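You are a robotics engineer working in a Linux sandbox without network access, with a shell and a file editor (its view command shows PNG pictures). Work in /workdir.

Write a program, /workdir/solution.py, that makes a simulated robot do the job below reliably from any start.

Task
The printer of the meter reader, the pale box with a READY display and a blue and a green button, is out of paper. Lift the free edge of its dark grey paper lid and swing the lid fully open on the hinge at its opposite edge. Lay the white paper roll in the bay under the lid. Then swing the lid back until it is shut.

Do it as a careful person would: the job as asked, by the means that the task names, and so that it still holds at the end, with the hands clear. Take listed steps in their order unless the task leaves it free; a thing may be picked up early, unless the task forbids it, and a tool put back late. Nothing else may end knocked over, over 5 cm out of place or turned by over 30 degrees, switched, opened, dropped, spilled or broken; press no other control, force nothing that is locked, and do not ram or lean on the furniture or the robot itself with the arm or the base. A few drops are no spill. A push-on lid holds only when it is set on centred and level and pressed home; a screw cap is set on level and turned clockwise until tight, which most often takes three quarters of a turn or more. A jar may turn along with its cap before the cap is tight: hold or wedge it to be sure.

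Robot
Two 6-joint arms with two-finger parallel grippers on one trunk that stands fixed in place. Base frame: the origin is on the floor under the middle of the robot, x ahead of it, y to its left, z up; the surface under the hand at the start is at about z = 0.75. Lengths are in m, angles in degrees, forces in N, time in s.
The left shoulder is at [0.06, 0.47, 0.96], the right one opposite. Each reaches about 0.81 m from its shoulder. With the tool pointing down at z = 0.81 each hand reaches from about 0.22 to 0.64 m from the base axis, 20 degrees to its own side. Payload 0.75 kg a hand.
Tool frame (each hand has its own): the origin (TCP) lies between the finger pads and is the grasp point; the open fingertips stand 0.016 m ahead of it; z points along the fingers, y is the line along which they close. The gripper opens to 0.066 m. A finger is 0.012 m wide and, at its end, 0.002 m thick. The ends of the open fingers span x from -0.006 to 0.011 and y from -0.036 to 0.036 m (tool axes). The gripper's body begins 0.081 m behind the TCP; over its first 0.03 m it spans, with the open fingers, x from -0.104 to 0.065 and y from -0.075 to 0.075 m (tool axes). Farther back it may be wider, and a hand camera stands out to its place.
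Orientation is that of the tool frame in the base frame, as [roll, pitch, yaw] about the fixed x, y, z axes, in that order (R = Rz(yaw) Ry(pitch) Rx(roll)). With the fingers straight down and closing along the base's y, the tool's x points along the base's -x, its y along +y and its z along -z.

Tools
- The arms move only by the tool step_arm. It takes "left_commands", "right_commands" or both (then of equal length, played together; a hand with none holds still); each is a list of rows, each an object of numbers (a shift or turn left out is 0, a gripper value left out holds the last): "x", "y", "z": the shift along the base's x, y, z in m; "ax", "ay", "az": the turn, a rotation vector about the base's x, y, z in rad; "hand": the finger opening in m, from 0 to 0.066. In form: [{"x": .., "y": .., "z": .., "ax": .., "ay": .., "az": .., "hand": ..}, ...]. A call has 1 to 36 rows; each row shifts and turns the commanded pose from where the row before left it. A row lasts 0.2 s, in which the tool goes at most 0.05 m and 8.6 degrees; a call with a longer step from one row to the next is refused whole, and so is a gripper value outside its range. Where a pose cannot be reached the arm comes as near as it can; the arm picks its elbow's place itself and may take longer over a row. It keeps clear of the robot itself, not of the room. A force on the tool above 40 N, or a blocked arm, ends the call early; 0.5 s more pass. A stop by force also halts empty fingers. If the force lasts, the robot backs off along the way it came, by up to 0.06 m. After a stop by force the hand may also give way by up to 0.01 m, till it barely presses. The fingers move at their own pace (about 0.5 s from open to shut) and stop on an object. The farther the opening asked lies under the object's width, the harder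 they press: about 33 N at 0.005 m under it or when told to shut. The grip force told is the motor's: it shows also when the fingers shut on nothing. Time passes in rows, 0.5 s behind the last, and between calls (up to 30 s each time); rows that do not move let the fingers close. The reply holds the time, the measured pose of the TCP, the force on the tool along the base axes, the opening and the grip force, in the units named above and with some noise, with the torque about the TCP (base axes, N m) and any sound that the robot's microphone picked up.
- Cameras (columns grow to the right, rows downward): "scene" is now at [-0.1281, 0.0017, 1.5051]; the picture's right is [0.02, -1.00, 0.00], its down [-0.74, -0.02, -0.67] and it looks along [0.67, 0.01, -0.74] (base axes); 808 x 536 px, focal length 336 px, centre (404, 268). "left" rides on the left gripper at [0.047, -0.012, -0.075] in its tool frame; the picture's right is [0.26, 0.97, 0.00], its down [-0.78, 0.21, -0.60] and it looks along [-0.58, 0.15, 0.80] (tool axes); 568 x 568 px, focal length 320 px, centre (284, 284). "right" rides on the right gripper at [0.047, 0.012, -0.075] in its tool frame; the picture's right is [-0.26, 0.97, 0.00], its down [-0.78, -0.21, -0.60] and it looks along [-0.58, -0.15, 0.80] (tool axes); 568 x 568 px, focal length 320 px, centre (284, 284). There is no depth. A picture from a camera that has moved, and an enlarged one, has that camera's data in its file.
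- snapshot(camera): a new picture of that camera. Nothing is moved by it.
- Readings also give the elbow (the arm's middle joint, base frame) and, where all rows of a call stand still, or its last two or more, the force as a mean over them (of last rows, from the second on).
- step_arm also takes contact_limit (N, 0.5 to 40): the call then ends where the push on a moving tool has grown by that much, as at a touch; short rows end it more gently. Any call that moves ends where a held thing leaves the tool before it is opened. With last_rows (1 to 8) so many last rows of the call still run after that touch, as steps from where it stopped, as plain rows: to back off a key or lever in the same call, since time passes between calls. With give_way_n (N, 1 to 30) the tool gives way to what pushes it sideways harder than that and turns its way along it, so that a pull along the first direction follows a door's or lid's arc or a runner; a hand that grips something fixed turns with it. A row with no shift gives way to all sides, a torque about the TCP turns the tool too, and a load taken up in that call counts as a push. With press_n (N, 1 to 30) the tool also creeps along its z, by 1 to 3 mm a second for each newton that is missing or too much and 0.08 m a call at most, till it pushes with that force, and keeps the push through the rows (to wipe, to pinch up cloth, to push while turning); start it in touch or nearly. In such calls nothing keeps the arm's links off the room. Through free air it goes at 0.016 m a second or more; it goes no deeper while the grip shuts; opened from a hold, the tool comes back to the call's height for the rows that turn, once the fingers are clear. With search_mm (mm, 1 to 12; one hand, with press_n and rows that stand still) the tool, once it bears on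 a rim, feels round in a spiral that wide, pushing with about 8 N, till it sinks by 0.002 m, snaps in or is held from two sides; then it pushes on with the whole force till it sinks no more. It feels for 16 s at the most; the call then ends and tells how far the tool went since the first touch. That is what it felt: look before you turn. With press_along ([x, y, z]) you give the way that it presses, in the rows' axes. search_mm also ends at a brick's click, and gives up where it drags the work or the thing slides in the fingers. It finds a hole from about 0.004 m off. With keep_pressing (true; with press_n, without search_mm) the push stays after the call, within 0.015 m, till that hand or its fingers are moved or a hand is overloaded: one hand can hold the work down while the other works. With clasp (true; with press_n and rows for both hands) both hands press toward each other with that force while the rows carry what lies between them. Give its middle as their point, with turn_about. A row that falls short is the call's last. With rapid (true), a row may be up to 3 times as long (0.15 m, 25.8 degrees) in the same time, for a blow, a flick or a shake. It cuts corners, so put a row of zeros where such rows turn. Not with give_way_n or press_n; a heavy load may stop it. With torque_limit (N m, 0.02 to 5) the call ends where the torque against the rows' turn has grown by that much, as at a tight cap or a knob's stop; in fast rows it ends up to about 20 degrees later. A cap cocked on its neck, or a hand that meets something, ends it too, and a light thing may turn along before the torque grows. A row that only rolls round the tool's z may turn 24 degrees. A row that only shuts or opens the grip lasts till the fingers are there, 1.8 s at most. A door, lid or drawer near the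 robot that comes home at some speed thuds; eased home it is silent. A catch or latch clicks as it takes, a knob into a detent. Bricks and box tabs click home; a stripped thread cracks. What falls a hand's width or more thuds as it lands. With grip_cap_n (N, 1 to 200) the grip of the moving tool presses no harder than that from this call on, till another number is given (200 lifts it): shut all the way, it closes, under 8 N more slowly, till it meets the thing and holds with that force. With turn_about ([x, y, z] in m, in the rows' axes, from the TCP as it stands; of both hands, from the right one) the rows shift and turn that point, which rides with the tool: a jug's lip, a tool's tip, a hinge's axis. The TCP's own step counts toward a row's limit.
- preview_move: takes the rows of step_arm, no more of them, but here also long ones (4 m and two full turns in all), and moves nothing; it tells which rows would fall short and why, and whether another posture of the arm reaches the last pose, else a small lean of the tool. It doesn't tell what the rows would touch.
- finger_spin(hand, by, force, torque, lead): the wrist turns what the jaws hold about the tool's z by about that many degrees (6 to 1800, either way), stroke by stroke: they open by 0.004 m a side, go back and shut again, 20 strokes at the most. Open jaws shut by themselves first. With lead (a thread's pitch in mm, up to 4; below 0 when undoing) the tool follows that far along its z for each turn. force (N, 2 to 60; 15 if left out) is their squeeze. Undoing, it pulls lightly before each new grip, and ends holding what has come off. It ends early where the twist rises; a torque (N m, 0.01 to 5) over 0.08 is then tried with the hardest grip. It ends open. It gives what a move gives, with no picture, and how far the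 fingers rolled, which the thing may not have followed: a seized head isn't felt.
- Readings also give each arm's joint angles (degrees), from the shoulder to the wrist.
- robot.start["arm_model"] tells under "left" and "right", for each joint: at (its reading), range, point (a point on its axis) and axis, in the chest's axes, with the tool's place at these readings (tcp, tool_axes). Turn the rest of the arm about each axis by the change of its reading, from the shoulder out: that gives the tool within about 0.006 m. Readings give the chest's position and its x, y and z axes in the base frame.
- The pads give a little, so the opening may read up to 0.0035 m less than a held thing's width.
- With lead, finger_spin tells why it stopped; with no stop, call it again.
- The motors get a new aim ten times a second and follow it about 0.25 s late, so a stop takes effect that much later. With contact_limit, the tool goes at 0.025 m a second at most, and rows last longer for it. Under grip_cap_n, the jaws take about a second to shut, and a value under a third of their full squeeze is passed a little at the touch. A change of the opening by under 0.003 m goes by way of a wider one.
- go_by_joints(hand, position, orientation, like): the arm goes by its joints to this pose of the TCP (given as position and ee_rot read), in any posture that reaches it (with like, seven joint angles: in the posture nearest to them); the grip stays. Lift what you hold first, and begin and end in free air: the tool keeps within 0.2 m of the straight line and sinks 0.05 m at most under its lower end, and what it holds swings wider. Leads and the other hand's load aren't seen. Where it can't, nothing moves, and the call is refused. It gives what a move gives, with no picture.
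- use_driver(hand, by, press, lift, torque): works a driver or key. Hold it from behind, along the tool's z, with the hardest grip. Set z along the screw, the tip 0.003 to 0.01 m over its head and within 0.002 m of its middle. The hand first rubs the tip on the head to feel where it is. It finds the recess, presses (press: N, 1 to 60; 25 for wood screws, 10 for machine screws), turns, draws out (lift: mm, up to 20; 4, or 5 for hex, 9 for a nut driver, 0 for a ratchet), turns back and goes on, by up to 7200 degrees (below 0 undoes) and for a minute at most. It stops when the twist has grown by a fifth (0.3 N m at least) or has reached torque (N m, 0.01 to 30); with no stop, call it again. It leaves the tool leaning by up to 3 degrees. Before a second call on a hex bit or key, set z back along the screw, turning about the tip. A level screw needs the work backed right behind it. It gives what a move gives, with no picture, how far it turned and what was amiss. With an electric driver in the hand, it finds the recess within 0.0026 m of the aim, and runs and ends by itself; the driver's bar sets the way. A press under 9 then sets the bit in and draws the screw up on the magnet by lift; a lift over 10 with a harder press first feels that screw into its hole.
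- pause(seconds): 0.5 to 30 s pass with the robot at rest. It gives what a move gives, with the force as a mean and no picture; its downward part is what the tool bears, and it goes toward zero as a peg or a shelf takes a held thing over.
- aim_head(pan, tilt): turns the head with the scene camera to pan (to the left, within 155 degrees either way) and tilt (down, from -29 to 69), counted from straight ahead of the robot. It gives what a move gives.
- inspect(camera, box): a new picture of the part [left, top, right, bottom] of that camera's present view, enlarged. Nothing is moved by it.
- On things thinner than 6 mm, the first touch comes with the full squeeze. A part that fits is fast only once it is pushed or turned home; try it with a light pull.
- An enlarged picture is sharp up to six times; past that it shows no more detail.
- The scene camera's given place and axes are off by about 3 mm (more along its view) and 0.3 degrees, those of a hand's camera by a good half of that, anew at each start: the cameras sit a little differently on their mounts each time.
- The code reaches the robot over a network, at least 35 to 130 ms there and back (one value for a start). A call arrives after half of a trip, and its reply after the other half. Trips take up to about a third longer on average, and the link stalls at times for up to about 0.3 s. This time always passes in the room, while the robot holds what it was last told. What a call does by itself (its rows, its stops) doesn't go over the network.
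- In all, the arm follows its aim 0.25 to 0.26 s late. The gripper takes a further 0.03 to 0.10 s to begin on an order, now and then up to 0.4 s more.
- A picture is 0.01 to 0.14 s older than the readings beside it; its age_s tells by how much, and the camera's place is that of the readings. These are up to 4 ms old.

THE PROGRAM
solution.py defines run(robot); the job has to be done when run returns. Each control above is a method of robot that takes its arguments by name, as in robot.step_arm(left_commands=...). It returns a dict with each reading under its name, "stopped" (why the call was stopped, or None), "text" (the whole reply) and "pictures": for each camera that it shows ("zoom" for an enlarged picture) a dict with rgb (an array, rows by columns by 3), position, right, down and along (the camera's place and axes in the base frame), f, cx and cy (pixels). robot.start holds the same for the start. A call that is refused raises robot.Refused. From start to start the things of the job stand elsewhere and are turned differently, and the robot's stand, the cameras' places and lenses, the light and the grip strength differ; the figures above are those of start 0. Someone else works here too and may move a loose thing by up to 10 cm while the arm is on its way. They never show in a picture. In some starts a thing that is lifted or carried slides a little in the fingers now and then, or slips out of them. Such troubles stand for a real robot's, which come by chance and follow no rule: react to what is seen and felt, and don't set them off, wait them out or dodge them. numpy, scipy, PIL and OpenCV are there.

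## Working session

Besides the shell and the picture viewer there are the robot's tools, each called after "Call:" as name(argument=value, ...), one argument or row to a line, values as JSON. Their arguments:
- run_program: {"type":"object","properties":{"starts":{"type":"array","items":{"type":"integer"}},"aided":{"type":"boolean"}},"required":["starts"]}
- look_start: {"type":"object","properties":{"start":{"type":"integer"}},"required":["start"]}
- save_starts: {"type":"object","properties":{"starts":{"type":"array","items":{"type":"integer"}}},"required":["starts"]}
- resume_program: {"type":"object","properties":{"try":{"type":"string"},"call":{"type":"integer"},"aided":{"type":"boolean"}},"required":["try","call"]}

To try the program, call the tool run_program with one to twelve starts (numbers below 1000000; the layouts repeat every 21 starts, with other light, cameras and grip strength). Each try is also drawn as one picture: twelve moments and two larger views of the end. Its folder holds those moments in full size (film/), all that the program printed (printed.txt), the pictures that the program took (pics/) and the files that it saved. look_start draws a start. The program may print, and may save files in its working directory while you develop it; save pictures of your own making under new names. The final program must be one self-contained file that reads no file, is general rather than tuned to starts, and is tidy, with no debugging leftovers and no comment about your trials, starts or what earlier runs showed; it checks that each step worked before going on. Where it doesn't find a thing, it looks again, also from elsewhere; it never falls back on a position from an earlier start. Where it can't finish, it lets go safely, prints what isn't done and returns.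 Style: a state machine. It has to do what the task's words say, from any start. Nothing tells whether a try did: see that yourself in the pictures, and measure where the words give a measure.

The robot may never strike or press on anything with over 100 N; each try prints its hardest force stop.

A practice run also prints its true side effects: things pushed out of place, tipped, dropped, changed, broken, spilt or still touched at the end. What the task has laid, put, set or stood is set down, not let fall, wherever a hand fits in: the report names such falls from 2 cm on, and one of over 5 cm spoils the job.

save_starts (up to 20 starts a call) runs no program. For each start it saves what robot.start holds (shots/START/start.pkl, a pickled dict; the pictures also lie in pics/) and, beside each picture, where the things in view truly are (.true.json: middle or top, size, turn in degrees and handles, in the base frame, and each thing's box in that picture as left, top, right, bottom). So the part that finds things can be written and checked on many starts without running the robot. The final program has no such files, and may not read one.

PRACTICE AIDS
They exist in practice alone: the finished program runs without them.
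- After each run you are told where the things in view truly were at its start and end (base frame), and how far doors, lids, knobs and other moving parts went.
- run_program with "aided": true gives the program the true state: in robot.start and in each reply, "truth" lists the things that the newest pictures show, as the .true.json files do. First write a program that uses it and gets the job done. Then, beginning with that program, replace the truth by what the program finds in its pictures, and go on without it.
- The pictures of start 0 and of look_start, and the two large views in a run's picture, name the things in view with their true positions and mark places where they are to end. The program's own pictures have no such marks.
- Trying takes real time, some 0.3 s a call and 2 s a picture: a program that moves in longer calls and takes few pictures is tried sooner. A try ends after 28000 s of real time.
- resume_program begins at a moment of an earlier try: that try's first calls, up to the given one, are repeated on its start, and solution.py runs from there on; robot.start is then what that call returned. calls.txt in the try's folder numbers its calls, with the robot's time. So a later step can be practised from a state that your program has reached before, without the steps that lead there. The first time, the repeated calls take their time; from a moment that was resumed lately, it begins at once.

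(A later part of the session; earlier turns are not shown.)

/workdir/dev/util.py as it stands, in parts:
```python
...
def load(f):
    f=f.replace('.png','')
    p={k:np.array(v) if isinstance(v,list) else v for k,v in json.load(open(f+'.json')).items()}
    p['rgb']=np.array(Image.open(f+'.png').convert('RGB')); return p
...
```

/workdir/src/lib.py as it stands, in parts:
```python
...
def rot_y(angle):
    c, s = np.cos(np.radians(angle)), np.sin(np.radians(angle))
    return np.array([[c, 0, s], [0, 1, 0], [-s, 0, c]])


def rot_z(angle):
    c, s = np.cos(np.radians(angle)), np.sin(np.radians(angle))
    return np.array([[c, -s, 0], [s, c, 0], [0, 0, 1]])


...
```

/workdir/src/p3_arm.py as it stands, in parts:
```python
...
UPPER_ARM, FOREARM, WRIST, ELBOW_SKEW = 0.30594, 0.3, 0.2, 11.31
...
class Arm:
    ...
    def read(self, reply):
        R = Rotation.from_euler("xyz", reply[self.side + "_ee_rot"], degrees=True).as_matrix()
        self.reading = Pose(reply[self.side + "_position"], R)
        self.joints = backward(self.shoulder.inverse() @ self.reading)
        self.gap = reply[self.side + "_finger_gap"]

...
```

```bash
cd /workdir/src && cat p4_job.py; cat p5_dev.py
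```

```text
# --------------------------------------------------------------------- plans

PARKED = np.array([0, -22, 106, 0, 96, 0])
# The roll in the tool's frame: pinched by its end faces, hanging below the fingertips.
PINCH = Pose([-0.0092, 0, 0.0205], rot_z(90))
RELEASE_GAP = ROLL_LENGTH + 0.004
FAR, HOVER = 0.09, 0.028  # how far back from the pinch the hand stops to look
# Hand camera views of the reader: heading, tilt and roll of the tool.
SURVEY = [(10, 40, 180), (-70, 40, 180), (-30, 25, -90), (20, 25, 0), (-30, 10, 0), (-30, 25, 90)]
ANY_ANGLE = range(0, LID_OPEN + 1, 15)


def by_tip(point, R):
    return Pose(point - R @ TIP, R)


def backed(pose, distance):
    return pose.shifted(-distance * pose.R[:, 2])


def on_lid(angle, radius, lift, side=0.0):
    return lid_frame(angle)([-radius, side, lift])


def opening_way(heading, tilt, beyond):
    """Under the tab, up, along the lid's underside to its stop, and back."""
    R = pointing(heading, tilt)
    tips = [(-0.085, 0, 0.041), (-0.053, 0, 0.041), (-0.053, 0, 0.062)]
    tips += [on_lid(a, np.interp(a, [15, 45], [0.092, 0.080]), -0.004)
             for a in np.linspace(15, LID_OPEN + beyond, 13)]
    way = [by_tip(np.array(tip), R) for tip in tips]
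    return way + [backed(way[-1], 0.06)]


def shutting_way(heading, tilt, last_heading, last_tilt, beyond):
    """In from the side behind the lid, down on its back, and away."""
    def at(angle, side):
        share = np.clip(angle / LID_OPEN, 0, 1)
        R = pointing(last_heading + share * (heading - last_heading),
                     last_tilt + share * (tilt - last_tilt))
        return by_tip(on_lid(angle, 0.075 + 0.010 * share, 0.005 + 0.020 * share, side), R)

    way = [at(LID_OPEN, 0.085).shifted([-0.03, 0, 0.015]), at(LID_OPEN, 0.07)]
    way += [at(a, 0.015 + 0.010 * max(a, 0) / LID_OPEN) for a in np.linspace(LID_OPEN, -beyond, 16)]
    return way + [way[-1].shifted([-0.02, 0.02, 0.06])]


def pinches():
    """The tool's poses about a lying roll, each with how much it is disliked."""
    for flip, tilt, lean in product((90, -90), range(-40, 41, 10), (0, -6, 6, -12, 12)):
        R = rot_z(flip) @ rot_x(lean) @ pointing(0, tilt, 180)
        yield Pose(-R @ PINCH.p, R), 0.02 * abs(tilt - 10) + 0.4 * abs(lean)


def laying_way(held, tilt):
    """Before the housing, over it and down as far as the fingers fit into the bay."""
    R = pointing(0, tilt, 180)
    rim, roll = BAY[1][2], held(roll_points()) @ R.T
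    height = max(rim - (R @ KNUCKLE)[2], 0.001 - roll[:, 2].min())
    over = rim + 0.016 - roll[:, 2].min()
    x = 0.002 - (R @ held.p)[0]
    places = [(x - 0.085, over), (x, over), (x, height + 0.022), (x, height)]
    return [Pose([x, 0, z], R) for x, z in places]


def waiting_pose(held, tilt, x, z):
    """The roll low before the reader, with the reader in view above the fingers."""
    R = pointing(0, tilt, 180)
    return Pose(np.array([x, 0.03, z]) - R @ held.p, R)


# ------------------------------------------------------------- state machine

class Job:
    """Each state is a method that returns the name of the next one."""

    def __init__(self, robot):
        self.robot = robot
        self.arms = {side: Arm(robot, side) for side in SHOULDERS}
        self.arm = self.arms["left"]
        self.scene = None    # the scene camera's present view
        self.reader = None   # the reader's pose
        self.doubt = None    # covariance of the arm's errors and the reader's pose
        self.roll = None     # the roll's pose where it lies
        self.pinch = None    # the tool's pose in that frame for picking it up
        self.held = None     # the roll's pose in the tool's frame while it is held
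        self.lid = [0]       # the angles at which the lid may stand
        self.opened = self.laid = self.shut = False
        self.visits = Counter()

    # Looking with the scene camera

    def turn_head(self, pan, tilt):
        self.robot.aim_head(pan=float(pan), tilt=float(tilt))
        self.scene = View(self.robot.snapshot(camera="scene")["pictures"]["scene"])

    def zoom(self, point, radius):
        """An enlarged view that takes in the radius about the point."""
        def box():
            depth = self.scene.pose.inverse()(point)[2]
            half = radius * self.scene.f / depth * self.scene.size / self.scene.size[1]
            return self.scene.project(point) + np.array([-half, half])

        if not self.scene.shows(box()).all():
            ray = point - self.scene.pose.p
            self.turn_head(bearing(ray), min(65, -bearing([np.hypot(*ray[:2]), ray[2]])))
        edges = np.clip(box(), 0, self.scene.size).ravel()
        reply = self.robot.inspect(camera="scene", box=[int(v) for v in edges])
        return View(reply["pictures"]["zoom"])

    # Looking with the hand camera

    def sight_reader(self, shift):
        """Take in a look at the reader, which may have shifted by about that much.

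        Returns True if the look agrees with what was known, False if it shows that
        the reader has moved, and None if it shows nothing that can be trusted.
        """
        view, joints = self.arm.look()
        if self.held:
            view.hide((self.arm.tool(joints) @ self.held)(roll_points()), 10)
        fit = fit_near_reader(view, self.reader)
        keep('reader', view, fit)
        if fit is None:
            return None
        noise = fit.covariance + np.diag([0.0005] * 3 + [0.002] * 3) ** 2
        whiten = np.linalg.inv(np.linalg.cholesky(noise))
        before = np.r_[self.arm.errors, self.reader.p, bearing(self.reader.R[:, 0])]
        for agrees, shift in ((True, shift), (False, 0.1)):
            drift = np.r_[np.zeros(11), shift, shift, 0.0002, 250 * shift]
            root = np.linalg.cholesky(self.doubt + np.diag(drift) ** 2)

            def misfit(u):
                x = before + root @ u
                expected = self.arm.camera(joints, x[:11]).inverse() @ Pose(x[11:14], rot_z(x[14]))
                gap = expected @ fit.pose.inverse()
                return np.r_[u, whiten @ np.r_[gap(PIVOT) - PIVOT, turn_vector(gap.R)]]

            best = least_squares(misfit, np.zeros(len(before)))
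            note('sight', fit.count, fit.share, best.cost, (root @ best.x)[11:14] * 1e3)
            if best.cost < 12:
                x = before + root @ best.x
                self.doubt = root @ np.linalg.inv(best.jac.T @ best.jac) @ root.T
                self.arm.errors, self.reader = x[:11], Pose(x[11:14], rot_z(x[14]))
                return agrees
        return None

    def go_to_view(self, angles):
        """Turn the hand camera to the reader from that side; False if it is out of reach."""
        R = pointing(*angles)
        camera = Pose(R=R) @ self.arm.mount
        pose = self.reader @ Pose([-0.03, 0.10, 0] - 0.22 * camera.R[:, 2] - camera.p, R)
        if self.arm.room([pose]) < 0:
            return False
        self.swing(self.arm.solve(pose), gap=WIDE)
        return True

    def survey(self, looks, shift):
        """Look at the reader from several sides until that many looks agree."""
        agreed = 0
        for angles in SURVEY:
            if self.go_to_view(angles):
                agrees = self.sight_reader(0.0002 if agreed else shift)
                if agrees is not None:
                    agreed = agreed + 1 if agrees else 1
                    looks = looks if agrees else max(looks, 2)
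                if agreed >= looks:
                    return True
        return False

    def sight_lid(self):
        view, _ = self.arm.look()
        keep('lid', view, None)
        return lid_angle(view, self.reader)

    def resting_places(self, middle, reach):
        """Where the roll's centre can be about a point: on the table or on the reader."""
        points = grid(np.r_[middle[:2], 0], reach, 0.005)
        local = self.reader.inverse()(points)[:, :2]
        on_reader = ((local > BODY[0][:2]) & (local < BODY[1][:2])).all(1)
        points[:, 2] = self.reader.p[2] + ROLL_RADIUS + np.where(on_reader, 0, BODY[0][2])
        return points

    def sight_roll(self):
        """Look for the roll about where it was; False if it isn't in view."""
        view, _ = self.arm.look()
        found = search_roll(view, self.resting_places(self.roll.p, 0.15))
        keep('roll', view, found)
        if found:
            axis = found.R[:, 0] * (1 if found.R[:, 0] @ self.roll.R[:, 0] > 0 else -1)
            note('roll', (found.p - self.roll.p) * 1e3, bearing(axis) - bearing(self.roll.R[:, 0]))
            self.roll = Pose(found.p, rot_z(bearing(axis)))
        return found is not None

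    def sight_between_fingers(self, guess):
        """The roll's pose in the tool's frame, near a guess; None if it doesn't show."""
        view, joints = self.arm.look()
        tool = self.arm.tool(joints)
        fit = fit_roll(view, tool @ guess, [0.002, 0.004, 0.004, 0.04, 0.04])
        keep('held', view, fit and fit.pose)
        note('between', fit and (int(fit.count), round(float(fit.share), 2), (tool.inverse() @ fit.pose).p * 1e3, (tool.inverse() @ fit.pose).R[:, 0]), self.arm.gap)
        return tool.inverse() @ fit.pose if fit and fit.share > 0.55 else None

    def holding(self):
        return ROLL_LENGTH - 0.006 < self.arm.gap < ROLL_LENGTH + 0.003

    # Moving

    def clearance(self, pose, gap):
        """The least distance of the hand and what it holds from what is known to be there."""
        points = hand_points(gap)
        if self.held:
            points = np.vstack([points, self.held(roll_points())])
        points = pose(points)
        near = [box_distance(points, DECK)]
        if self.reader is None:
            return min(near + [points[:, 2].min() - TABLE_Z])
        local = self.reader.inverse()(points)
        near += [box_distance(local, box) for box in (BODY, KEYS, HOUSING)]
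        near += [box_distance(lid_frame(angle).inverse()(local), box)
                 for angle in self.lid for box in (PLATE, TAB)]
        return min(near + [local[:, 2].min() - BODY[0][2]])

    def swing(self, joints, gap=None, pace=BRISK):
        """Go to these joint readings, raising the arm on the way as far as need be."""
        # A nearly straight arm reads its friction as force, so it bends one joint at a time.
        for _ in range(int(np.ceil((min(joints[2], 50) - self.arm.joints[2] - 2) / 6))):
            self.arm.follow([self.arm.joints - [0, 5, 0, 0, 0, 0]], pace)
            self.arm.follow([self.arm.joints + [0, 0, 6, 0, 0, 0]], pace)
        start, share = self.arm.joints, np.linspace(0, 1, 25)[:, None]
        width = max(self.arm.gap, gap or 0)

        def least(path):
            return min(self.clearance(self.arm.tool(q), width) for q in path)

        wanted = min(0.025, least([start, joints]) - 0.002)
        for lift in range(0, 31, 3):
            path = start + (joints - start) * np.clip((share - 0.1) / 0.8, 0, 1)
            path[:, 1] -= lift * np.minimum(1, 6 * np.minimum(share, 1 - share))[:, 0]
            if least(path) >= wanted:
                break
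        note('   lift', lift)
        self.arm.follow(path[[0, 2, 4, 12, 20, 22, 24]] if lift else [joints], pace, gap=gap)

    def easiest(self, ways, enough=6):
        """The first of these ways about the reader that leaves the joints enough room."""
        ways = [[self.reader @ pose for pose in way] for way in ways]
        return max(ways, key=lambda way: min(enough, self.arm.room(way)))

    def best_pinch(self):
        def merit(option):
            pose = self.roll @ option[0]
            room = self.arm.room([backed(pose, FAR), backed(pose, HOVER), pose])
            free = min(self.clearance(backed(pose, d), WIDE) for d in (0, HOVER))
            return min(room, 6) + 1000 * min(free, 0.010) - option[1]

        return max(pinches(), key=merit)[0]

    # States

    def next_step(self):
        if not self.laid and not self.opened:
            return "open_lid"
        if not self.laid:
            return "lay_roll" if self.held else "find_roll"
        return "finish" if self.shut else "shut_lid"

    def park(self):
        for arm in self.arms.values():
            arm.follow([PARKED], BRISK, gap=WIDE)
        return "find_reader"

    def find_reader(self):
        for pan in (10, 45, -35, 80, -70):
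            self.turn_head(pan, 48)
            for _, guess in list(button_pairs(self.scene, TABLE_Z - BODY[0][2])):
                found = fit_standing_reader(self.zoom(guess([-0.01, 0.09, 0.045]), 0.165), guess)
                if found:
                    self.reader = Pose(found.p, rot_z(bearing(found.R[:, 0])))
                    return "calibrate"
        return "find_reader"

    def calibrate(self):
        self.doubt = np.diag([1, 0.7, 0.7, 3, 3, 5, 0.5, 0.5, 0.2, 0.2, 0.2,
                              0.015, 0.015, 0.005, 1.5]) ** 2
        if not self.survey(4, 0.001):
            return "find_reader"
        note('cal', self.arm.errors, self.reader.p, np.array(self.arm.mount_shifts).ravel() * 1e3)
        return self.next_step()

    def open_lid(self):
        beyond = 1.5 * self.visits["open_lid"]
        way = self.easiest([opening_way(*angles, beyond) for angles in (
            (-10, 70), (-15, 70), (-8, 62), (0, 60), (15, 60), (25, 60))])
        self.swing(self.arm.solve(way[0].shifted(0.02 * Z)), gap=0.0)
        self.arm.move(way[:1])
        self.arm.settle()
        keep('prehook', self.arm.look()[0], None)
        self.lid = ANY_ANGLE
        self.arm.move(way[1:2], SLOW)
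        note('hook', (self.reader.inverse() @ self.arm.tool())(TIP) * 1e3)
        self.arm.move(way[2:-3], 0.01)
        self.arm.move(way[-3:-1], SLOW, touching=True)
        note('top', (lid_frame(LID_OPEN).inverse() @ self.reader.inverse() @ self.arm.tool())(TIP) * 1e3)
        self.arm.move(way[-1:])
        self.arm.grip(WIDE)
        angle = self.sight_lid()
        self.opened = angle is not None and angle > LID_OPEN - 3
        if self.opened:
            self.lid = [LID_OPEN]
        return self.next_step()

    def find_roll(self):
        self.swing(PARKED, gap=WIDE)
        for x, y in product((0.33, 0.60), (0.05, 0.40, -0.30)):
            view = self.zoom(np.array([x, y, TABLE_Z]), 0.16)
            view.hide(corners(*DECK), 4)
            self.roll = search_roll(view, self.resting_places([x, y], 0.22))
            keep('rollzoom', view, self.roll)
            if self.roll:
                self.roll = Pose(self.roll.p, rot_z(bearing(self.roll.R[:, 0])))
                return "approach_roll"
        return "search_table"

    def search_table(self):
        for x, y in product((0.25, 0.40), (0.15, 0.35, -0.02)):
            self.roll = Pose([x, y, TABLE_Z + 0.08], rot_z(90))
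            self.swing(self.arm.solve(backed(self.roll @ self.best_pinch(), FAR)), gap=WIDE)
            if self.sight_roll():
                return "approach_roll"
        return "find_roll"

    def approach_roll(self):
        self.pinch, planned = self.best_pinch(), self.roll
        self.swing(self.arm.solve(backed(planned @ self.pinch, FAR)), gap=WIDE)
        if not self.sight_roll():
            return "find_roll"
        return "pick_roll" if is_near(self.roll, planned, 0.03, 20) else "approach_roll"

    def pick_roll(self):
        planned = self.roll
        for _ in range(3):
            self.arm.move([backed(self.roll @ self.pinch, HOVER)])
            self.arm.settle()
            if not self.sight_roll() or not is_near(self.roll, planned, 0.02, 15):
                return "approach_roll"
            if is_near(self.arm.tool(), backed(self.roll @ self.pinch, HOVER), 0.003, 3):
                break
        self.arm.move([self.roll @ self.pinch], SLOW)
        held = self.sight_between_fingers(self.arm.tool().inverse() @ self.roll)
        self.arm.grip(0.0)
        self.held = held or self.arm.tool().inverse() @ self.roll
        self.arm.move([self.arm.tool().shifted(0.03 * Z)])
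        if not self.holding():
            self.held = None
            self.arm.grip(WIDE)
            return "approach_roll"
        self.held = self.sight_between_fingers(self.held) or self.held
        return "lay_roll"

    def lay_roll(self):
        def plan():
            return self.easiest([laying_way(self.held, tilt) for tilt in range(16, 57, 2)])

        waiting, = self.easiest([[waiting_pose(self.held, *place)] for place in (
            (60, -0.155, 0.045), (45, -0.12, 0.07), (35, -0.09, 0.09))])
        self.swing(self.arm.solve(waiting), pace=0.02)
        self.sight_reader(0.002)
        way = plan()
        self.arm.move(way[:1])
        self.arm.move(way[1:2])
        self.held = self.sight_between_fingers(self.held) or self.held
        way = [None] + plan()
        self.arm.move(way[2:3])
        self.arm.settle(0.002)
        self.arm.move(way[3:4], SLOW)
        note('mid', (self.reader.inverse() @ self.arm.tool() @ self.held).p * 1e3)
        self.arm.move(way[4:], 0.004, touching=True)
        note('lay', (self.reader.inverse() @ self.arm.tool() @ self.held).p * 1e3, (self.reader.inverse() @ way[4] @ self.held).p * 1e3, self.arm.joints)
        self.arm.grip(RELEASE_GAP)
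        self.held = None
        self.arm.move([way[2]], 0.01, touching=True)
        return "check_bay"

    def check_bay(self):
        self.arm.grip(WIDE)
        view, _ = self.arm.look()
        found = search_roll(view, self.reader(grid(ROLL_RADIUS * Z, 0.02, 0.004)))
        keep('bay', view, found)
        note('in bay', found and (self.reader.inverse() @ found).p * 1e3)
        self.laid = found is not None
        return self.next_step()

    def shut_lid(self):
        self.survey(1, 0.003)
        beyond = 3 * self.visits["shut_lid"]
        way = self.easiest([shutting_way(*angles, beyond) for angles in (
            (-55, 72, -45, 45), (-52, 76, -45, 45), (-65, 55, -60, 35), (-75, 45, -75, 30),
            (-60, 35, -45, 25))])
        self.swing(self.arm.solve(way[0]), gap=0.0)
        keep('preshut', self.arm.look()[0], None)
        self.lid = ANY_ANGLE
        self.arm.move(way[1:2], 0.01)
        self.arm.move(way[2:-3], 0.01)
        self.arm.move(way[-3:-1], 0.002, touching=True)
        note('down', (self.reader.inverse() @ self.arm.tool())(TIP) * 1e3)
        self.arm.move(way[-1:])
        self.lid = [0]
        self.go_to_view(SURVEY[1])
        self.sight_reader(0.002)
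        angle = self.sight_lid()
        self.shut = angle is not None and angle < 1.2
        if not self.shut:
            self.lid = ANY_ANGLE
        return self.next_step()

    def recover(self):
        tool = self.arm.tool()
        self.arm.move([backed(tool, 0.03).shifted(0.02 * Z)], 0.01)
        if self.held and not self.holding():
            self.held = None
            self.arm.grip(WIDE)
        return self.next_step()

    def finish(self):
        self.swing(PARKED)
        return None


def is_near(a, b, length, angle):
    return (np.linalg.norm(a.p - b.p) < length
            and np.degrees(np.linalg.norm(turn_vector(a.R @ b.R.T))) < angle)


def run(robot):
    job = Job(robot)
    state = "park"
    while state and job.visits[state] < (6 if state in ('approach_roll', 'recover') else 3):
        job.visits[state] += 1
        note('STATE', state)
        try:
            state = getattr(job, state)()
        except Interrupted as reason:
            note('INTERRUPTED', reason)
            state = "recover"
    print(state, dict(job.visits))


import pickle as _pk, traceback as _tb
np.set_printoptions(precision=2, suppress=True, linewidth=170)
_LOG=open('log.txt','w'); _KEEP=[]; _J=[]; _T={}
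def note(*a): print(*[round(float(v),3) if isinstance(v,(float,np.floating)) else v for v in a],file=_LOG,flush=True)
def keep(name,view,fit):
    j=_J[0]; P=lambda p:p and (p.p,p.R)
    _KEEP.append(dict(name=name,n=j.robot.n,rgb=view.rgb,f=view.f,cx=view.centre[0],cy=view.centre[1],pose=P(view.pose),hidden=view.hidden,fit=fit and ((P(fit),) if isinstance(fit,Pose) else (P(fit.pose),fit.count,fit.share)),reader=P(j.reader),seen=None,roll=P(j.roll),held=P(j.held),tool=P(j.arm.tool()),truth=dict(_T)))
_REC=[]
def record(a,aim,heading,start,touching): _REC.append((a.side,aim,a.joints,heading,start,a.goal,touching,_J[0].held is not None))
class _R:
    def __init__(s,r): s.r=r; s.start=r.start; s.Refused=r.Refused; s.n=0; s.grab(r.start)
    def grab(s,o):
        for t in o.get('truth') or []:
            if isinstance(t,dict):
                n=t['name']; p=_T.get(n)
                if n in('paper lid','printer paper roll','meter reader') and (not p or np.linalg.norm(np.subtract(p['centre'],t['centre']))>.0015): note('   TRUE',n,t['centre'],t.get('yaw',t.get('now')),t.get('tilt',''))
                _T[n]=t
    def __getattr__(s,n):
        def f(**k):
            s.n+=1; o=getattr(s.r,n)(**k); s.grab(o); s.last=o
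            if n=='step_arm':
                side='left' if 'left_commands' in k else 'right'
                extra=[l[:120] for l in o['text'].split('\n') if any(w in l for w in('sound','hear','short'))]
                note('   #%d'%s.n,side[0],len(k[side+'_commands']),'t',o['time_s'],'F',o[side+'_wrist_force'],'gap',o[side+'_finger_gap'],o['stopped'] or '',extra or '')
            return o
        return f
_init=Job.__init__
def _i(s,r): _J.append(s); _init(s,r)
Job.__init__=_i
_fo=Arm.follow
def _f(s,*a,**k):
    _fo(s,*a,**k); note('      miss',(forward(s.joints).p-forward(s.goal).p)*1e3,'a',s.joints.round().astype(int).tolist(),'mid',s.lead.mean(0).round(1).tolist(),'half',((s.lead[1]-s.lead[0])/2).round(1).tolist())
Arm.follow=_f
_run=run
def run(robot):
    try: _run(_R(robot))
    except Exception: print(_tb.format_exc()[-600:])
    _pk.dump(_KEEP,open('keep.pkl','wb'))
    _pk.dump(_REC,open('rec.pkl','wb'))
```

```bash
cd /workdir && cat lg.sh; cat src/dv.py; ls runs | tail -30; ls runs/014_start13; cat runs/014_start13/log.txt | cut -c1-220
```

```text
#!/bin/sh
grep -v -e '^   #[0-9]* . [0-9]* t [0-9.]* F \[[^]]*\] gap [0-9.]* *$' -e '^      miss' -e '^   lift' /workdir/runs/$1/log.txt | cut -c1-${2:-170}
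exec(open('/workdir/src/lib.py').read())
import pickle,glob,sys
from PIL import Image
np.set_printoptions(precision=2,suppress=True,linewidth=170)
def PP(t): return Pose(*t) if t else None
def kept(run):
    out=[]
    for k in pickle.load(open(glob.glob(f'/workdir/runs/{run}')[0]+'/keep.pkl','rb')):
        v=View(k,PP(k['pose'])); v.hidden=k['hidden']; k['view']=v
        for n in('reader','seen','roll','held','tool'): k[n]=PP(k[n])
        out.append(k)
    return out
def dots(im,px,col=(255,0,0),r=1):
    for p in px:
        if np.abs(p).max()<5000: cv2.circle(im,tuple(int(x*16-8) for x in p),r*16,col,-1,cv2.LINE_AA,4)
def shade(v):
    im=v.rgb.copy(); c,_=cv2.findContours(v.hidden,cv2.RETR_LIST,cv2.CHAIN_APPROX_NONE); cv2.drawContours(im,c,-1,(0,160,255),1); return im
def mosaic(ims,cols,h,f='/workdir/pics/a.png'):
    ims=[cv2.resize(i,(int(i.shape[1]*h/i.shape[0]),h),interpolation=cv2.INTER_AREA) for i in ims]
    rows=[np.hstack(ims[i:i+cols]) for i in range(0,len(ims),cols)]; w=max(r.shape[1] for r in rows)
    Image.fromarray(np.vstack([np.pad(r,((0,0),(0,w-r.shape[1]),(0,0))) for r in rows])).save(f)
def note(*a): pass
def show(K,cols=5,h=340):
    ims=[]
    for k in K:
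        v=k['view']; im=shade(v)
        if k['fit']:
            p=PP(k['fit'][0])
            if k['name']=='reader': dots(im,v.pixels(p(reader_edges(p.inverse().p)[:,:3])))
            else: dots(im,v.project(p(roll_edges(p.inverse()(v.pose.p))[:,:3])))
        cv2.putText(im,'%s %s'%(k['name'],k.get('n','')),(5,24),0,.8,(255,255,0),2); ims.append(im)
    mosaic(ims,cols,h)
003_start0
004_start0
005_start0
005_start1
005_start2
006_start3
007_start0
008_start0
008_start1
008_start4
008_start8
009_start0
009_start4
010_start0
010_start1
010_start2
010_start3
010_start4
011_start19
012_start0
013_start0
014_start1
014_start13
014_start17
014_start19
014_start2
014_start8
calls.txt
film
film.png
keep.pkl
log.txt
pics
printed.txt
rec.pkl
solution.py
   TRUE paper lid [0.392, 0.484, 0.836] -0.0 
   TRUE printer paper roll [0.219, 0.18, 0.771] 130.0 0
   TRUE meter reader [0.288, 0.542, 0.791] -45.0 0
STATE park
   #1 l 8 t 2.2 F [-9.6, -0.2, -9.3] gap 0.066  
      miss [ 3.29 -0.1   1.31] a [0, -21, 105, 0, 96, 0] mid [0.1, -1.1, -0.3, -0.1, 0.2, 0.0] half [0.2, 1.2, 0.4, 0.1, 0.2, 0.1]
   #2 r 8 t 4.3 F [-10.0, 0.6, -10.3] gap 0.066  
      miss [2.69 1.3  1.01] a [0, -21, 105, 0, 96, 0] mid [0.0, -0.8, -0.6, -0.1, 0.4, -0.1] half [0.2, 1.2, 0.4, 0.1, 0.2, 0.1]
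STATE find_reader
STATE calibrate
   lift 0
   #6 l 20 t 10.6 F [12.2, -2.9, -1.5] gap 0.066  
      miss [1.67 0.02 6.74] a [-12, -27, 155, 54, 47, 76] mid [-0.4, 0.4, 0.3, 0.7, -0.0, -0.8] half [0.2, 1.2, 0.4, 0.1, 0.2, 0.1]
sight 204 1.0 0.757 [ 3.45 10.78  0.38]
   lift 0
   #8 l 36 t 18.6 F [-9.6, -6.0, 0.5] gap 0.066  
   #9 l 15 t 22.3 F [-6.1, -9.9, -0.3] gap 0.066  
      miss [-3.8  -5.71 -8.73] a [47, -13, 148, -55, 50, -70] mid [0.2, -0.3, 0.2, 0.2, 0.0, -0.3] half [0.6, 0.8, 0.5, 0.4, 0.3, 0.0]
sight 201 0.944 13.846 [-0.86  2.23 -3.65]
sight 201 0.944 5.262 [ 1.89  2.03 -4.49]
   lift 0
   #11 l 11 t 25.3 F [11.7, -2.0, -2.0] gap 0.066  
      miss [-2.51  0.31 -1.38] a [-10, -21, 153, 22, 29, -134] mid [0.7, -0.5, 0.3, -0.3, -0.8, 0.4] half [0.4, 0.8, 0.5, 0.3, 0.4, 0.0]
sight 248 0.95 9.329 [-1.98  1.65  0.19]
   lift 0
   #13 l 7 t 27.6 F [-9.3, 6.5, 1.0] gap 0.066  
      miss [-0.14  1.02 -1.51] a [-31, -2, 148, 34, 45, -124] mid [0.4, -0.7, 0.2, -0.3, -0.5, 0.3] half [0.6, 0.7, 0.6, 0.3, 0.6, 0.0]
sight 152 1.0 1.27 [-0.18  0.12  0.23]
   lift 0
   #15 l 15 t 31.4 F [13.6, 0.5, -2.0] gap 0.066  
      miss [2.17 1.19 1.71] a [11, -32, 160, -2, 42, -5] mid [0.3, 0.0, -0.0, -0.3, 0.0, 0.7] half [0.5, 0.6, 0.5, 0.3, 0.4, 0.1]
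sight 213 0.918 6.025 [ 0.06  0.91 -0.44]
cal [-0.05 -0.23  0.35  2.33 -1.49 -1.9   0.63  0.02 -0.08 -0.2  -0.  ] [0.4  0.5  0.77] [-2.89  1.03  3.93 -3.03  1.21  4.5  -2.54  0.7   2.74 -2.73  0.88  3.29]
STATE open_lid
   lift 9
   #17 l 24 t 37.0 F [-6.3, 8.2, 6.1] gap 0.0  
      miss [ 1.23 -0.23  0.09] a [-47, 15, 148, 75, 64, -158] mid [0.3, -0.5, 0.3, -0.3, -0.4, 0.2] half [0.5, 0.5, 0.5, 0.3, 0.4, 0.1]
   #18 l 3 t 38.3 F [-6.5, 5.1, 8.7] gap 0.0  
      miss [-0.47  0.89 -0.56] a [-47, 20, 147, 77, 62, -164] mid [0.3, -0.3, 0.3, -0.2, -0.2, -0.2] half [0.5, 0.6, 0.5, 0.4, 0.2, 0.4]
   #20 l 7 t 40.3 F [-24.3, -8.6, 13.0] gap 0.0  
      miss [-4.45  0.54 -1.15] a [-40, 21, 147, 84, 61, -164] mid [0.7, -0.5, 0.2, 0.3, -0.3, -0.2] half [0.6, 0.5, 0.5, 0.4, 0.3, 0.4]
hook [-55.59   3.8   39.81]
   TRUE paper lid [0.394, 0.485, 0.849] 16.1 
   #21 l 26 t 42.3 F [-12.7, -9.3, 3.0] gap 0.002 stopped in row 8 (left hand): the force on the tool passed its limit at 56 N (the readings are from after the stop); the commanded pose is now the measured one 
INTERRUPTED stopped in row 8 (left hand): the force on the tool passed its limit at 56 N (the readings are from after the stop); the commanded pose is now the measured one
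STATE recover
   #22 l 6 t 44.1 F [-0.5, 3.7, -12.0] gap 0.0  
      miss [-1.66  1.63 -5.62] a [-45, 4, 148, 70, 64, -145] mid [0.8, -1.4, 0.0, 0.1, -0.4, 0.1] half [0.5, 1.1, 0.6, 0.4, 0.2, 0.4]
STATE open_lid
   lift 0
   #23 l 3 t 45.3 F [-5.8, 7.3, 6.6] gap 0.0  
      miss [ 1.13 -1.03 -0.91] a [-47, 15, 148, 75, 63, -160] mid [0.8, -1.6, 0.2, 0.0, -0.4, 0.4] half [0.5, 0.9, 0.5, 0.3, 0.2, 0.2]
   #24 l 3 t 46.4 F [-7.2, 5.8, 8.4] gap 0.0  
      miss [ 0.33  0.79 -0.56] a [-47, 20, 148, 78, 62, -165] mid [0.8, -1.7, 0.1, -0.1, -0.3, 0.5] half [0.5, 0.9, 0.6, 0.2, 0.2, 0.1]
   #26 l 7 t 48.4 F [-6.6, 2.4, 0.6] gap 0.0  
      miss [0.75 3.34 1.05] a [-39, 20, 147, 86, 61, -165] mid [0.4, -1.7, 0.2, -0.1, -0.5, 0.6] half [0.3, 0.9, 0.5, 0.2, 0.3, 0.2]
hook [-49.92   1.87  42.16]
   TRUE paper lid [0.429, 0.521, 0.886] 92.8 
   #27 l 26 t 54.2 F [-12.5, 0.7, 3.2] gap 0.0  
      miss [-2.44  0.69 -1.  ] a [-16, 2, 141, 90, 51, -134] mid [0.5, -1.6, -0.5, -0.5, -0.8, 1.0] half [0.3, 0.9, 0.6, 0.2, 0.3, 0.2]
   TRUE paper lid [0.437, 0.528, 0.884] 105.0 
   #28 l 6 t 56.0 F [-30.3, -8.1, 9.5] gap 0.0  
      miss [-1.9  -3.12  1.4 ] a [-12, 3, 139, 92, 48, -134] mid [0.5, -1.6, -0.5, -0.5, -0.8, 1.0] half [0.3, 0.9, 0.6, 0.2, 0.3, 0.2]
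top [-80.55  -0.93  -3.6 ]
   #29 l 5 t 57.6 F [13.1, -2.9, -5.7] gap 0.0  
      miss [0.29 0.22 0.86] a [-22, -6, 142, 80, 55, -126] mid [0.5, -1.5, -0.6, -0.8, -0.7, 1.2] half [0.3, 0.9, 0.5, 0.3, 0.4, 0.3]
   #30 l 1 t 58.7 F [9.0, -2.6, -7.3] gap 0.066  
tab 109.8 0.832
STATE find_roll
   lift 0
   #32 l 18 t 63.1 F [1.3, -1.2, -9.5] gap 0.066  
      miss [-0.61 -0.8   4.31] a [1, -24, 107, -1, 94, 2] mid [-0.1, -0.0, -1.3, -0.2, 0.7, 0.3] half [0.3, 0.9, 0.5, 0.3, 0.4, 0.3]
cand 0.668 [0.23 0.18 0.77] (48, 0.96)
STATE approach_roll
   lift 0
   #34 l 11 t 66.9 F [3.9, -0.8, 6.4] gap 0.066  
      miss [ 1.34 -2.81 -0.61] a [-36, 11, 121, -36, 62, -53] mid [0.4, -0.5, -0.6, -0.5, 0.6, 0.2] half [0.3, 0.9, 0.5, 0.3, 0.4, 0.3]
cand 0.83 [0.23 0.19 0.77] (73, 0.96)
roll [ 7.95 13.58 -5.71] 0.836
STATE pick_roll
   #36 l 6 t 69.1 F [4.1, -1.5, 5.4] gap 0.066  
      miss [ 0.82 -1.37 -1.58] a [-38, 18, 125, -43, 51, -47] mid [0.5, -0.9, -0.3, -0.6, 0.7, 0.3] half [0.2, 0.7, 0.6, 0.3, 0.3, 0.3]
   #37 l 2 t 70.0 F [10.0, -9.0, -7.8] gap 0.066  
      miss [-0.18  1.43 -1.88] a [-38, 18, 126, -43, 51, -47] mid [0.4, -1.0, -0.3, -0.6, 0.7, 0.3] half [0.1, 0.9, 0.6, 0.3, 0.3, 0.3]
   #38 l 2 t 71.0 F [-2.3, 2.1, -10.4] gap 0.066  
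      miss [ 2.32  0.03 -0.58] a [-38, 18, 125, -43, 51, -47] mid [0.4, -1.1, -0.2, -0.6, 0.7, 0.2] half [0.2, 1.0, 0.4, 0.2, 0.3, 0.3]
   #39 l 2 t 72.0 F [9.6, -5.5, -8.8] gap 0.066  
      miss [-0.88 -0.77  0.62] a [-38, 17, 126, -43, 51, -47] mid [0.5, -1.0, -0.3, -0.6, 0.7, 0.3] half [0.1, 0.8, 0.3, 0.2, 0.3, 0.2]
cand 0.838 [0.23 0.19 0.77] (72, 0.95)
roll [0.28 0.54 0.2 ] -0.018
   #41 l 6 t 74.1 F [4.6, -2.0, 6.5] gap 0.066  
      miss [2.77 0.04 0.55] a [-40, 21, 127, -47, 47, -44] mid [0.3, -0.9, -0.3, -0.5, 0.9, 0.2] half [0.2, 0.9, 0.3, 0.2, 0.2, 0.1]
between (68, 1.0, array([-7.32,  2.05, 21.78]), array([ 0.  ,  1.  , -0.01])) 0.066
   #43 l 1 t 75.7 F [3.7, -0.2, 8.5] gap 0.057  
   TRUE printer paper roll [0.218, 0.181, 0.798] 130.0 1
   #44 l 4 t 77.0 F [-2.1, 2.0, -10.6] gap 0.057  
      miss [-2.01  1.51 -2.6 ] a [-40, 17, 126, -43, 51, -48] mid [0.3, -1.1, -0.4, -0.6, 0.9, 0.2] half [0.2, 1.1, 0.3, 0.1, 0.1, 0.2]
between (46, 0.84, array([-7.15,  0.87, 21.14]), array([ 0.01,  1.  , -0.02])) 0.057
STATE lay_roll
   lift 30
   TRUE printer paper roll [0.273, 0.366, 0.87] -41.0 27
   #46 l 36 t 85.0 F [2.3, -2.6, 4.6] gap 0.057  
   TRUE printer paper roll [0.272, 0.373, 0.857] -44.0 27
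   #47 l 5 t 86.2 F [-0.1, 3.1, 4.0] gap 0.057  ["left hand out of reach, approached as far as the arm can: row 3 (row 3: the arm would meet the robot's body; short by 0."]
      miss [  8.41 -19.19  29.94] a [-67, 4, 150, 58, 67, 15] mid [0.3, 0.4, -0.4, -0.6, 0.9, 0.2] half [0.2, 1.1, 0.3, 0.1, 0.1, 0.2]
sight 89 0.957 4.134 [ 0.43  0.27 -0.02]
   TRUE printer paper roll [0.338, 0.408, 0.892] -36.0 22
   #49 l 34 t 93.9 F [-11.8, 1.2, -3.6] gap 0.057  
      miss [  3.   -17.44  21.22] a [-13, -10, 132, 5, 51, 110] mid [-0.9, 1.6, 0.8, 0.2, -0.2, -0.6] half [0.0, 1.4, 0.1, 0.0, 0.0, 0.0]
   TRUE printer paper roll [0.387, 0.459, 0.875] -37.0 23
   #50 l 9 t 96.2 F [-12.4, -1.3, -0.2] gap 0.057  
      miss [ -6.48 -25.73   4.67] a [0, 1, 124, 1, 50, 126] mid [-1.5, 1.5, 2.1, 0.9, -1.3, -1.1] half [0.0, 1.4, 0.0, 0.2, 0.2, 0.0]
between (51, 0.89, array([-7.2 ,  0.79, 21.1 ]), array([ 0.  ,  1.  , -0.01])) 0.057
   TRUE printer paper roll [0.393, 0.459, 0.88] -38.0 22
   #52 l 6 t 98.3 F [15.3, 0.8, -2.6] gap 0.057  
      miss [ -1.72 -26.67  10.1 ] a [-1, 0, 124, 2, 48, 126] mid [-1.6, 2.0, 2.9, 1.4, -2.1, -1.5] half [0.1, 1.0, 0.6, 0.4, 0.6, 0.3]
   TRUE printer paper roll [0.385, 0.459, 0.867] -38.0 18
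   #53 l 6 t 100.0 F [3.1, 1.3, 6.3] gap 0.057  
      miss [ -9.62 -26.97  -2.1 ] a [-1, 1, 125, 2, 48, 125] mid [-1.7, 2.0, 3.3, 2.0, -2.9, -1.9] half [0.2, 0.9, 0.9, 0.4, 0.6, 0.4]
   TRUE printer paper roll [0.383, 0.459, 0.862] -39.0 15
   #54 l 6 t 101.8 F [10.7, 0.3, -4.1] gap 0.057  
      miss [-12.52 -26.97  -5.1 ] a [-1, 1, 126, 2, 46, 125] mid [-1.7, 2.1, 3.0, 2.5, -3.8, -2.3] half [0.2, 0.8, 0.7, 0.4, 0.6, 0.4]
   TRUE printer paper roll [0.394, 0.459, 0.867] -39.0 14
   #55 l 6 t 103.5 F [-13.0, 0.0, 0.5] gap 0.057  
      miss [ -2.02 -26.67  -0.4 ] a [-1, 1, 125, 2, 46, 126] mid [-1.7, 2.1, 3.5, 3.1, -4.4, -2.7] half [0.2, 0.8, 0.4, 0.4, 0.6, 0.4]
   TRUE printer paper roll [0.391, 0.46, 0.864] -39.0 14
   #56 l 5 t 105.1 F [9.1, -0.2, -6.0] gap 0.057  
      miss [ -4.72 -26.57  -3.7 ] a [-1, 1, 126, 3, 45, 126] mid [-1.7, 2.0, 3.6, 3.6, -4.8, -3.1] half [0.2, 0.9, 0.4, 0.4, 0.6, 0.4]
   TRUE printer paper roll [0.395, 0.453, 0.851] -40.0 51
   #57 l 18 t 109.2 F [1.3, -0.4, 25.5] gap 0.057  
      miss [  3.1  -27.88  16.12] a [-1, 3, 129, 3, 36, 124] mid [-1.7, 3.0, 3.6, 4.2, -4.7, -3.7] half [0.2, 1.4, 0.4, 0.4, 0.6, 0.4]
mid [-16.98 -24.67  63.44]
   TRUE printer paper roll [0.399, 0.463, 0.85] -38.0 112
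   #58 l 26 t 115.0 F [3.3, 0.3, 33.6] gap 0.057  
      miss [  3.99 -27.2   14.78] a [-1, 7, 130, 4, 31, 124] mid [-1.7, 3.0, 3.6, 4.2, -4.7, -3.7] half [0.2, 1.4, 0.4, 0.4, 0.6, 0.4]
lay [-15.77 -24.8   40.26] [ 2.   -0.79 25.54] [ -0.92   6.9  130.08   3.83  31.17 123.74]
   TRUE printer paper roll [0.394, 0.467, 0.838] -36.0 109
   #59 l 1 t 116.2 F [6.8, 0.7, 17.2] gap 0.066  
   TRUE printer paper roll [0.393, 0.473, 0.896] -59.0 77
   #60 l 9 t 118.6 F [0.0, 0.4, -10.5] gap 0.065  
      miss [ -6.02 -21.27  -5.6 ] a [-1, 1, 126, 4, 46, 125] mid [-1.7, 3.0, 3.6, 4.2, -4.7, -3.7] half [0.2, 1.4, 0.4, 0.4, 0.6, 0.4]
STATE check_bay
   #61 l 1 t 120.3 F [1.7, -1.1, 0.5] gap 0.066  
cand 0.412 [0.38 0.51 0.8 ] (13, 0.19)
cand 0.374 [0.41 0.48 0.8 ] None
cand 0.315 [0.4 0.5 0.8] None
in bay None
STATE find_roll
   lift 0
   TRUE printer paper roll [0.31, 0.446, 1.1] 92.0 92
   #63 l 32 t 127.4 F [0.7, 1.0, -9.6] gap 0.066  
      miss [ 18.29 -12.9   -5.29] a [-11, -20, 106, 11, 93, -21] mid [-0.2, 1.5, 3.9, 3.3, -3.4, -2.8] half [0.2, 1.4, 0.4, 0.4, 0.6, 0.4]
cand 0.333 [0.48 0.27 0.77] None
cand 0.313 [0.19 0.23 0.77] None
cand 0.303 [0.19 0.14 0.77] None
cand 0.459 [0.34 0.52 0.8 ] (48, 0.55)
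cand 0.437 [0.5  0.61 0.77] (40, 0.85)
STATE approach_roll
   lift 3
   TRUE printer paper roll [0.487, 0.573, 0.871] 123.0 76
   #66 l 17 t 133.2 F [-14.5, -4.4, 0.5] gap 0.066  
      miss [-10.1  -15.94 -16.14] a [14, 34, 81, 2, 77, -41] mid [1.3, 1.8, 2.4, 2.4, -2.0, -1.9] half [0.2, 1.4, 0.4, 0.4, 0.6, 0.4]
cand 0.499 [0.42 0.61 0.77] (24, 0.32)
cand 0.447 [0.35 0.65 0.77] (16, 0.25)
cand 0.397 [0.52 0.58 0.77] None
STATE find_roll
   lift 0
   TRUE paper lid [0.425, 0.516, 0.886] 85.8 
   TRUE printer paper roll [0.302, 0.451, 1.113] 90.0 89
   #68 l 12 t 136.6 F [12.3, -0.5, 5.2] gap 0.066  
      miss [ 9.89 -8.    7.81] a [-9, -21, 104, 9, 96, -20] mid [2.8, 0.9, 3.9, 1.5, -1.8, -1.0] half [0.2, 1.4, 0.4, 0.4, 0.6, 0.4]
cand 0.328 [0.48 0.27 0.77] None
cand 0.318 [0.19 0.24 0.77] None
cand 0.303 [0.19 0.21 0.77] None
cand 0.454 [0.34 0.52 0.8 ] (47, 0.53)
cand 0.447 [0.5  0.61 0.77] (40, 0.85)
STATE approach_roll
   lift 3
   TRUE printer paper roll [0.48, 0.589, 0.88] 126.0 77
   #71 l 17 t 142.3 F [-6.2, -2.4, 2.2] gap 0.066  
      miss [-16.72  -1.03  -7.33] a [17, 33, 81, 1, 78, -39] mid [4.3, 2.4, 2.4, 0.6, -0.7, -0.1] half [0.2, 1.4, 0.4, 0.4, 0.6, 0.4]
cand 0.538 [0.42 0.61 0.77] (39, 0.51)
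cand 0.48 [0.35 0.65 0.77] (22, 0.3)
cand 0.412 [0.5  0.6  0.77] (15, 0.23)
```

```bash
cd /workdir && sed -n 44,50p runs/014_start13/calls.txt | cut -c1-900; cat > src/s1.py <<'EOF'
exec(open('/workdir/src/dv.py').read())
R=[]
for f in sorted(glob.glob('/workdir/runs/014_start*/rec.pkl')):
    r=pickle.load(open(f,'rb'))
    if '13' in f.split('/')[-2][4:]: r=r[:8]
    R+= [(f.split('/')[-2],)+x for x in r if x[0]=='left' and not x[6]]
print(len(R))
def feats(q):
    base,sh,el,tw,wr,sp=q
    upper=rot_y(sh+ELBOW_SKEW); fore=rot_y(sh+el); T=fore@rot_z(tw)@rot_y(wr)@rot_z(sp)
    axes=[Z,Y,Y,fore[:,2],(fore@rot_z(tw))[:,1],T[:,2]]
    tq=lambda v,a: np.cross(v,-Z)@a
    return [[tq(upper[:,2],a)*(j<2),tq(fore[:,2],a)*(j<3),tq(T[:,2],a),tq(T[:,0],a)] for j,a in enumerate(axes)]
for j in range(6):
    A=[];b=[];nm=[]
    for n,side,aim,q,h,st,goal,tc,hold in R:
        if h[j]==0 or abs(goal[j]-st[j])<1.5: continue
        f=feats(q)[j]
        A.append([1,h[j]]+f+[h[j]*abs(f[0]+f[1]*.6+f[2]*.2) if j<3 else h[j]*abs(f[2])]); b.append(aim[j]-q[j]); nm.append(n)
    A=np.array(A);b=np.array(b);nm=np.array(nm)
    x=np.linalg.lstsq(A,b,rcond=None)[0]; r=b-A@x
    x0=np.linalg.lstsq(A[:,:2],b,rcond=None)[0]; r0=b-A[:,:2]@x0
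    print(j,len(b),'full',x,'rms %.2f'%r.std(),' simple',x0,'rms %.2f'%r0.std())
    for n in sorted(set(nm)):
        m=nm==n; x1=np.linalg.lstsq(A[m][:,:2],r[m],rcond=None)[0]; print('     ',n,m.sum(),x1,'%.2f'%(r[m]-A[m][:,:2]@x1).std())
EOF
python3 src/s1.py
```

```text
44 77.0 s step_arm
45 77.1 s snapshot
46 85.0 s step_arm
47 86.2 s step_arm
48 86.3 s snapshot
49 93.9 s step_arm
50 96.2 s step_arm
211
0 106 full [-0.1   0.13  0.    0.    0.    0.    0.  ] rms 0.37  simple [-0.1   0.13] rms 0.37
      014_start1 20 [-0.04  0.06] 0.37
      014_start13 6 [0.39 0.34] 0.25
      014_start17 20 [-0.02  0.05] 0.36
      014_start19 22 [-0.08 -0.02] 0.29
      014_start2 19 [ 0.11 -0.02] 0.35
      014_start8 19 [-0.03 -0.12] 0.37
1 139 full [ 1.33  0.24 -0.05 -2.19 -0.72 -0.5   0.78] rms 0.53  simple [-0.74  1.14] rms 0.78
      014_start1 28 [-0.03  0.11] 0.50
      014_start13 7 [-0.21 -0.24] 0.53
      014_start17 25 [-0.37 -0.03] 0.57
      014_start19 28 [ 0.06 -0.  ] 0.35
      014_start2 26 [0.14 0.  ] 0.46
      014_start8 25 [ 0.26 -0.07] 0.48
2 140 full [-2.82 -0.39  0.    3.48 -0.7   0.92  1.87] rms 1.05  simple [-0.09  0.72] rms 1.25
      014_start1 28 [0.06 0.11] 0.98
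      014_start13 7 [ 0.58 -0.07] 0.44
      014_start17 30 [ 0.53 -0.07] 1.01
      014_start19 24 [-0.07  0.01] 0.60
      014_start2 26 [-0.58 -0.05] 1.21
      014_start8 25 [-0.18  0.05] 1.03
3 111 full [ 0.21  1.22  0.   -0.    0.16 -2.47 -1.61] rms 1.26  simple [0.3  0.66] rms 1.68
      014_start1 21 [ 0.   -0.05] 1.28
      014_start13 6 [ 0.1  -0.37] 0.36
      014_start17 22 [0.16 0.06] 1.25
      014_start19 21 [-0.4   0.08] 1.15
      014_start2 20 [ 0.12 -0.02] 1.32
      014_start8 21 [0.07 0.09] 1.35
4 133 full [-0.67  0.59  0.    0.   -1.38 -0.41 -0.35] rms 1.05  simple [-0.61  0.41] rms 1.19
      014_start1 25 [-0.17  0.05] 1.14
      014_start13 7 [ 0.25 -0.37] 0.26
      014_start17 27 [-0.12  0.09] 1.06
      014_start19 26 [-0.28 -0.01] 0.70
      014_start2 24 [ 0.48 -0.01] 1.20
      014_start8 24 [ 0.1  -0.01] 1.00
5 125 full [-0.44  0.12  0.    0.   -0.    2.94 -0.  ] rms 1.67  simple [-0.36  0.17] rms 1.70
      014_start1 25 [-0.08  0.04] 1.62
      014_start13 6 [ 0.58 -0.21] 0.77
      014_start17 24 [-0.33  0.05] 1.75
      014_start19 24 [-0.    0.19] 1.49
      014_start2 23 [ 0.26 -0.03] 1.68
      014_start8 23 [ 0.03 -0.17] 1.88
```

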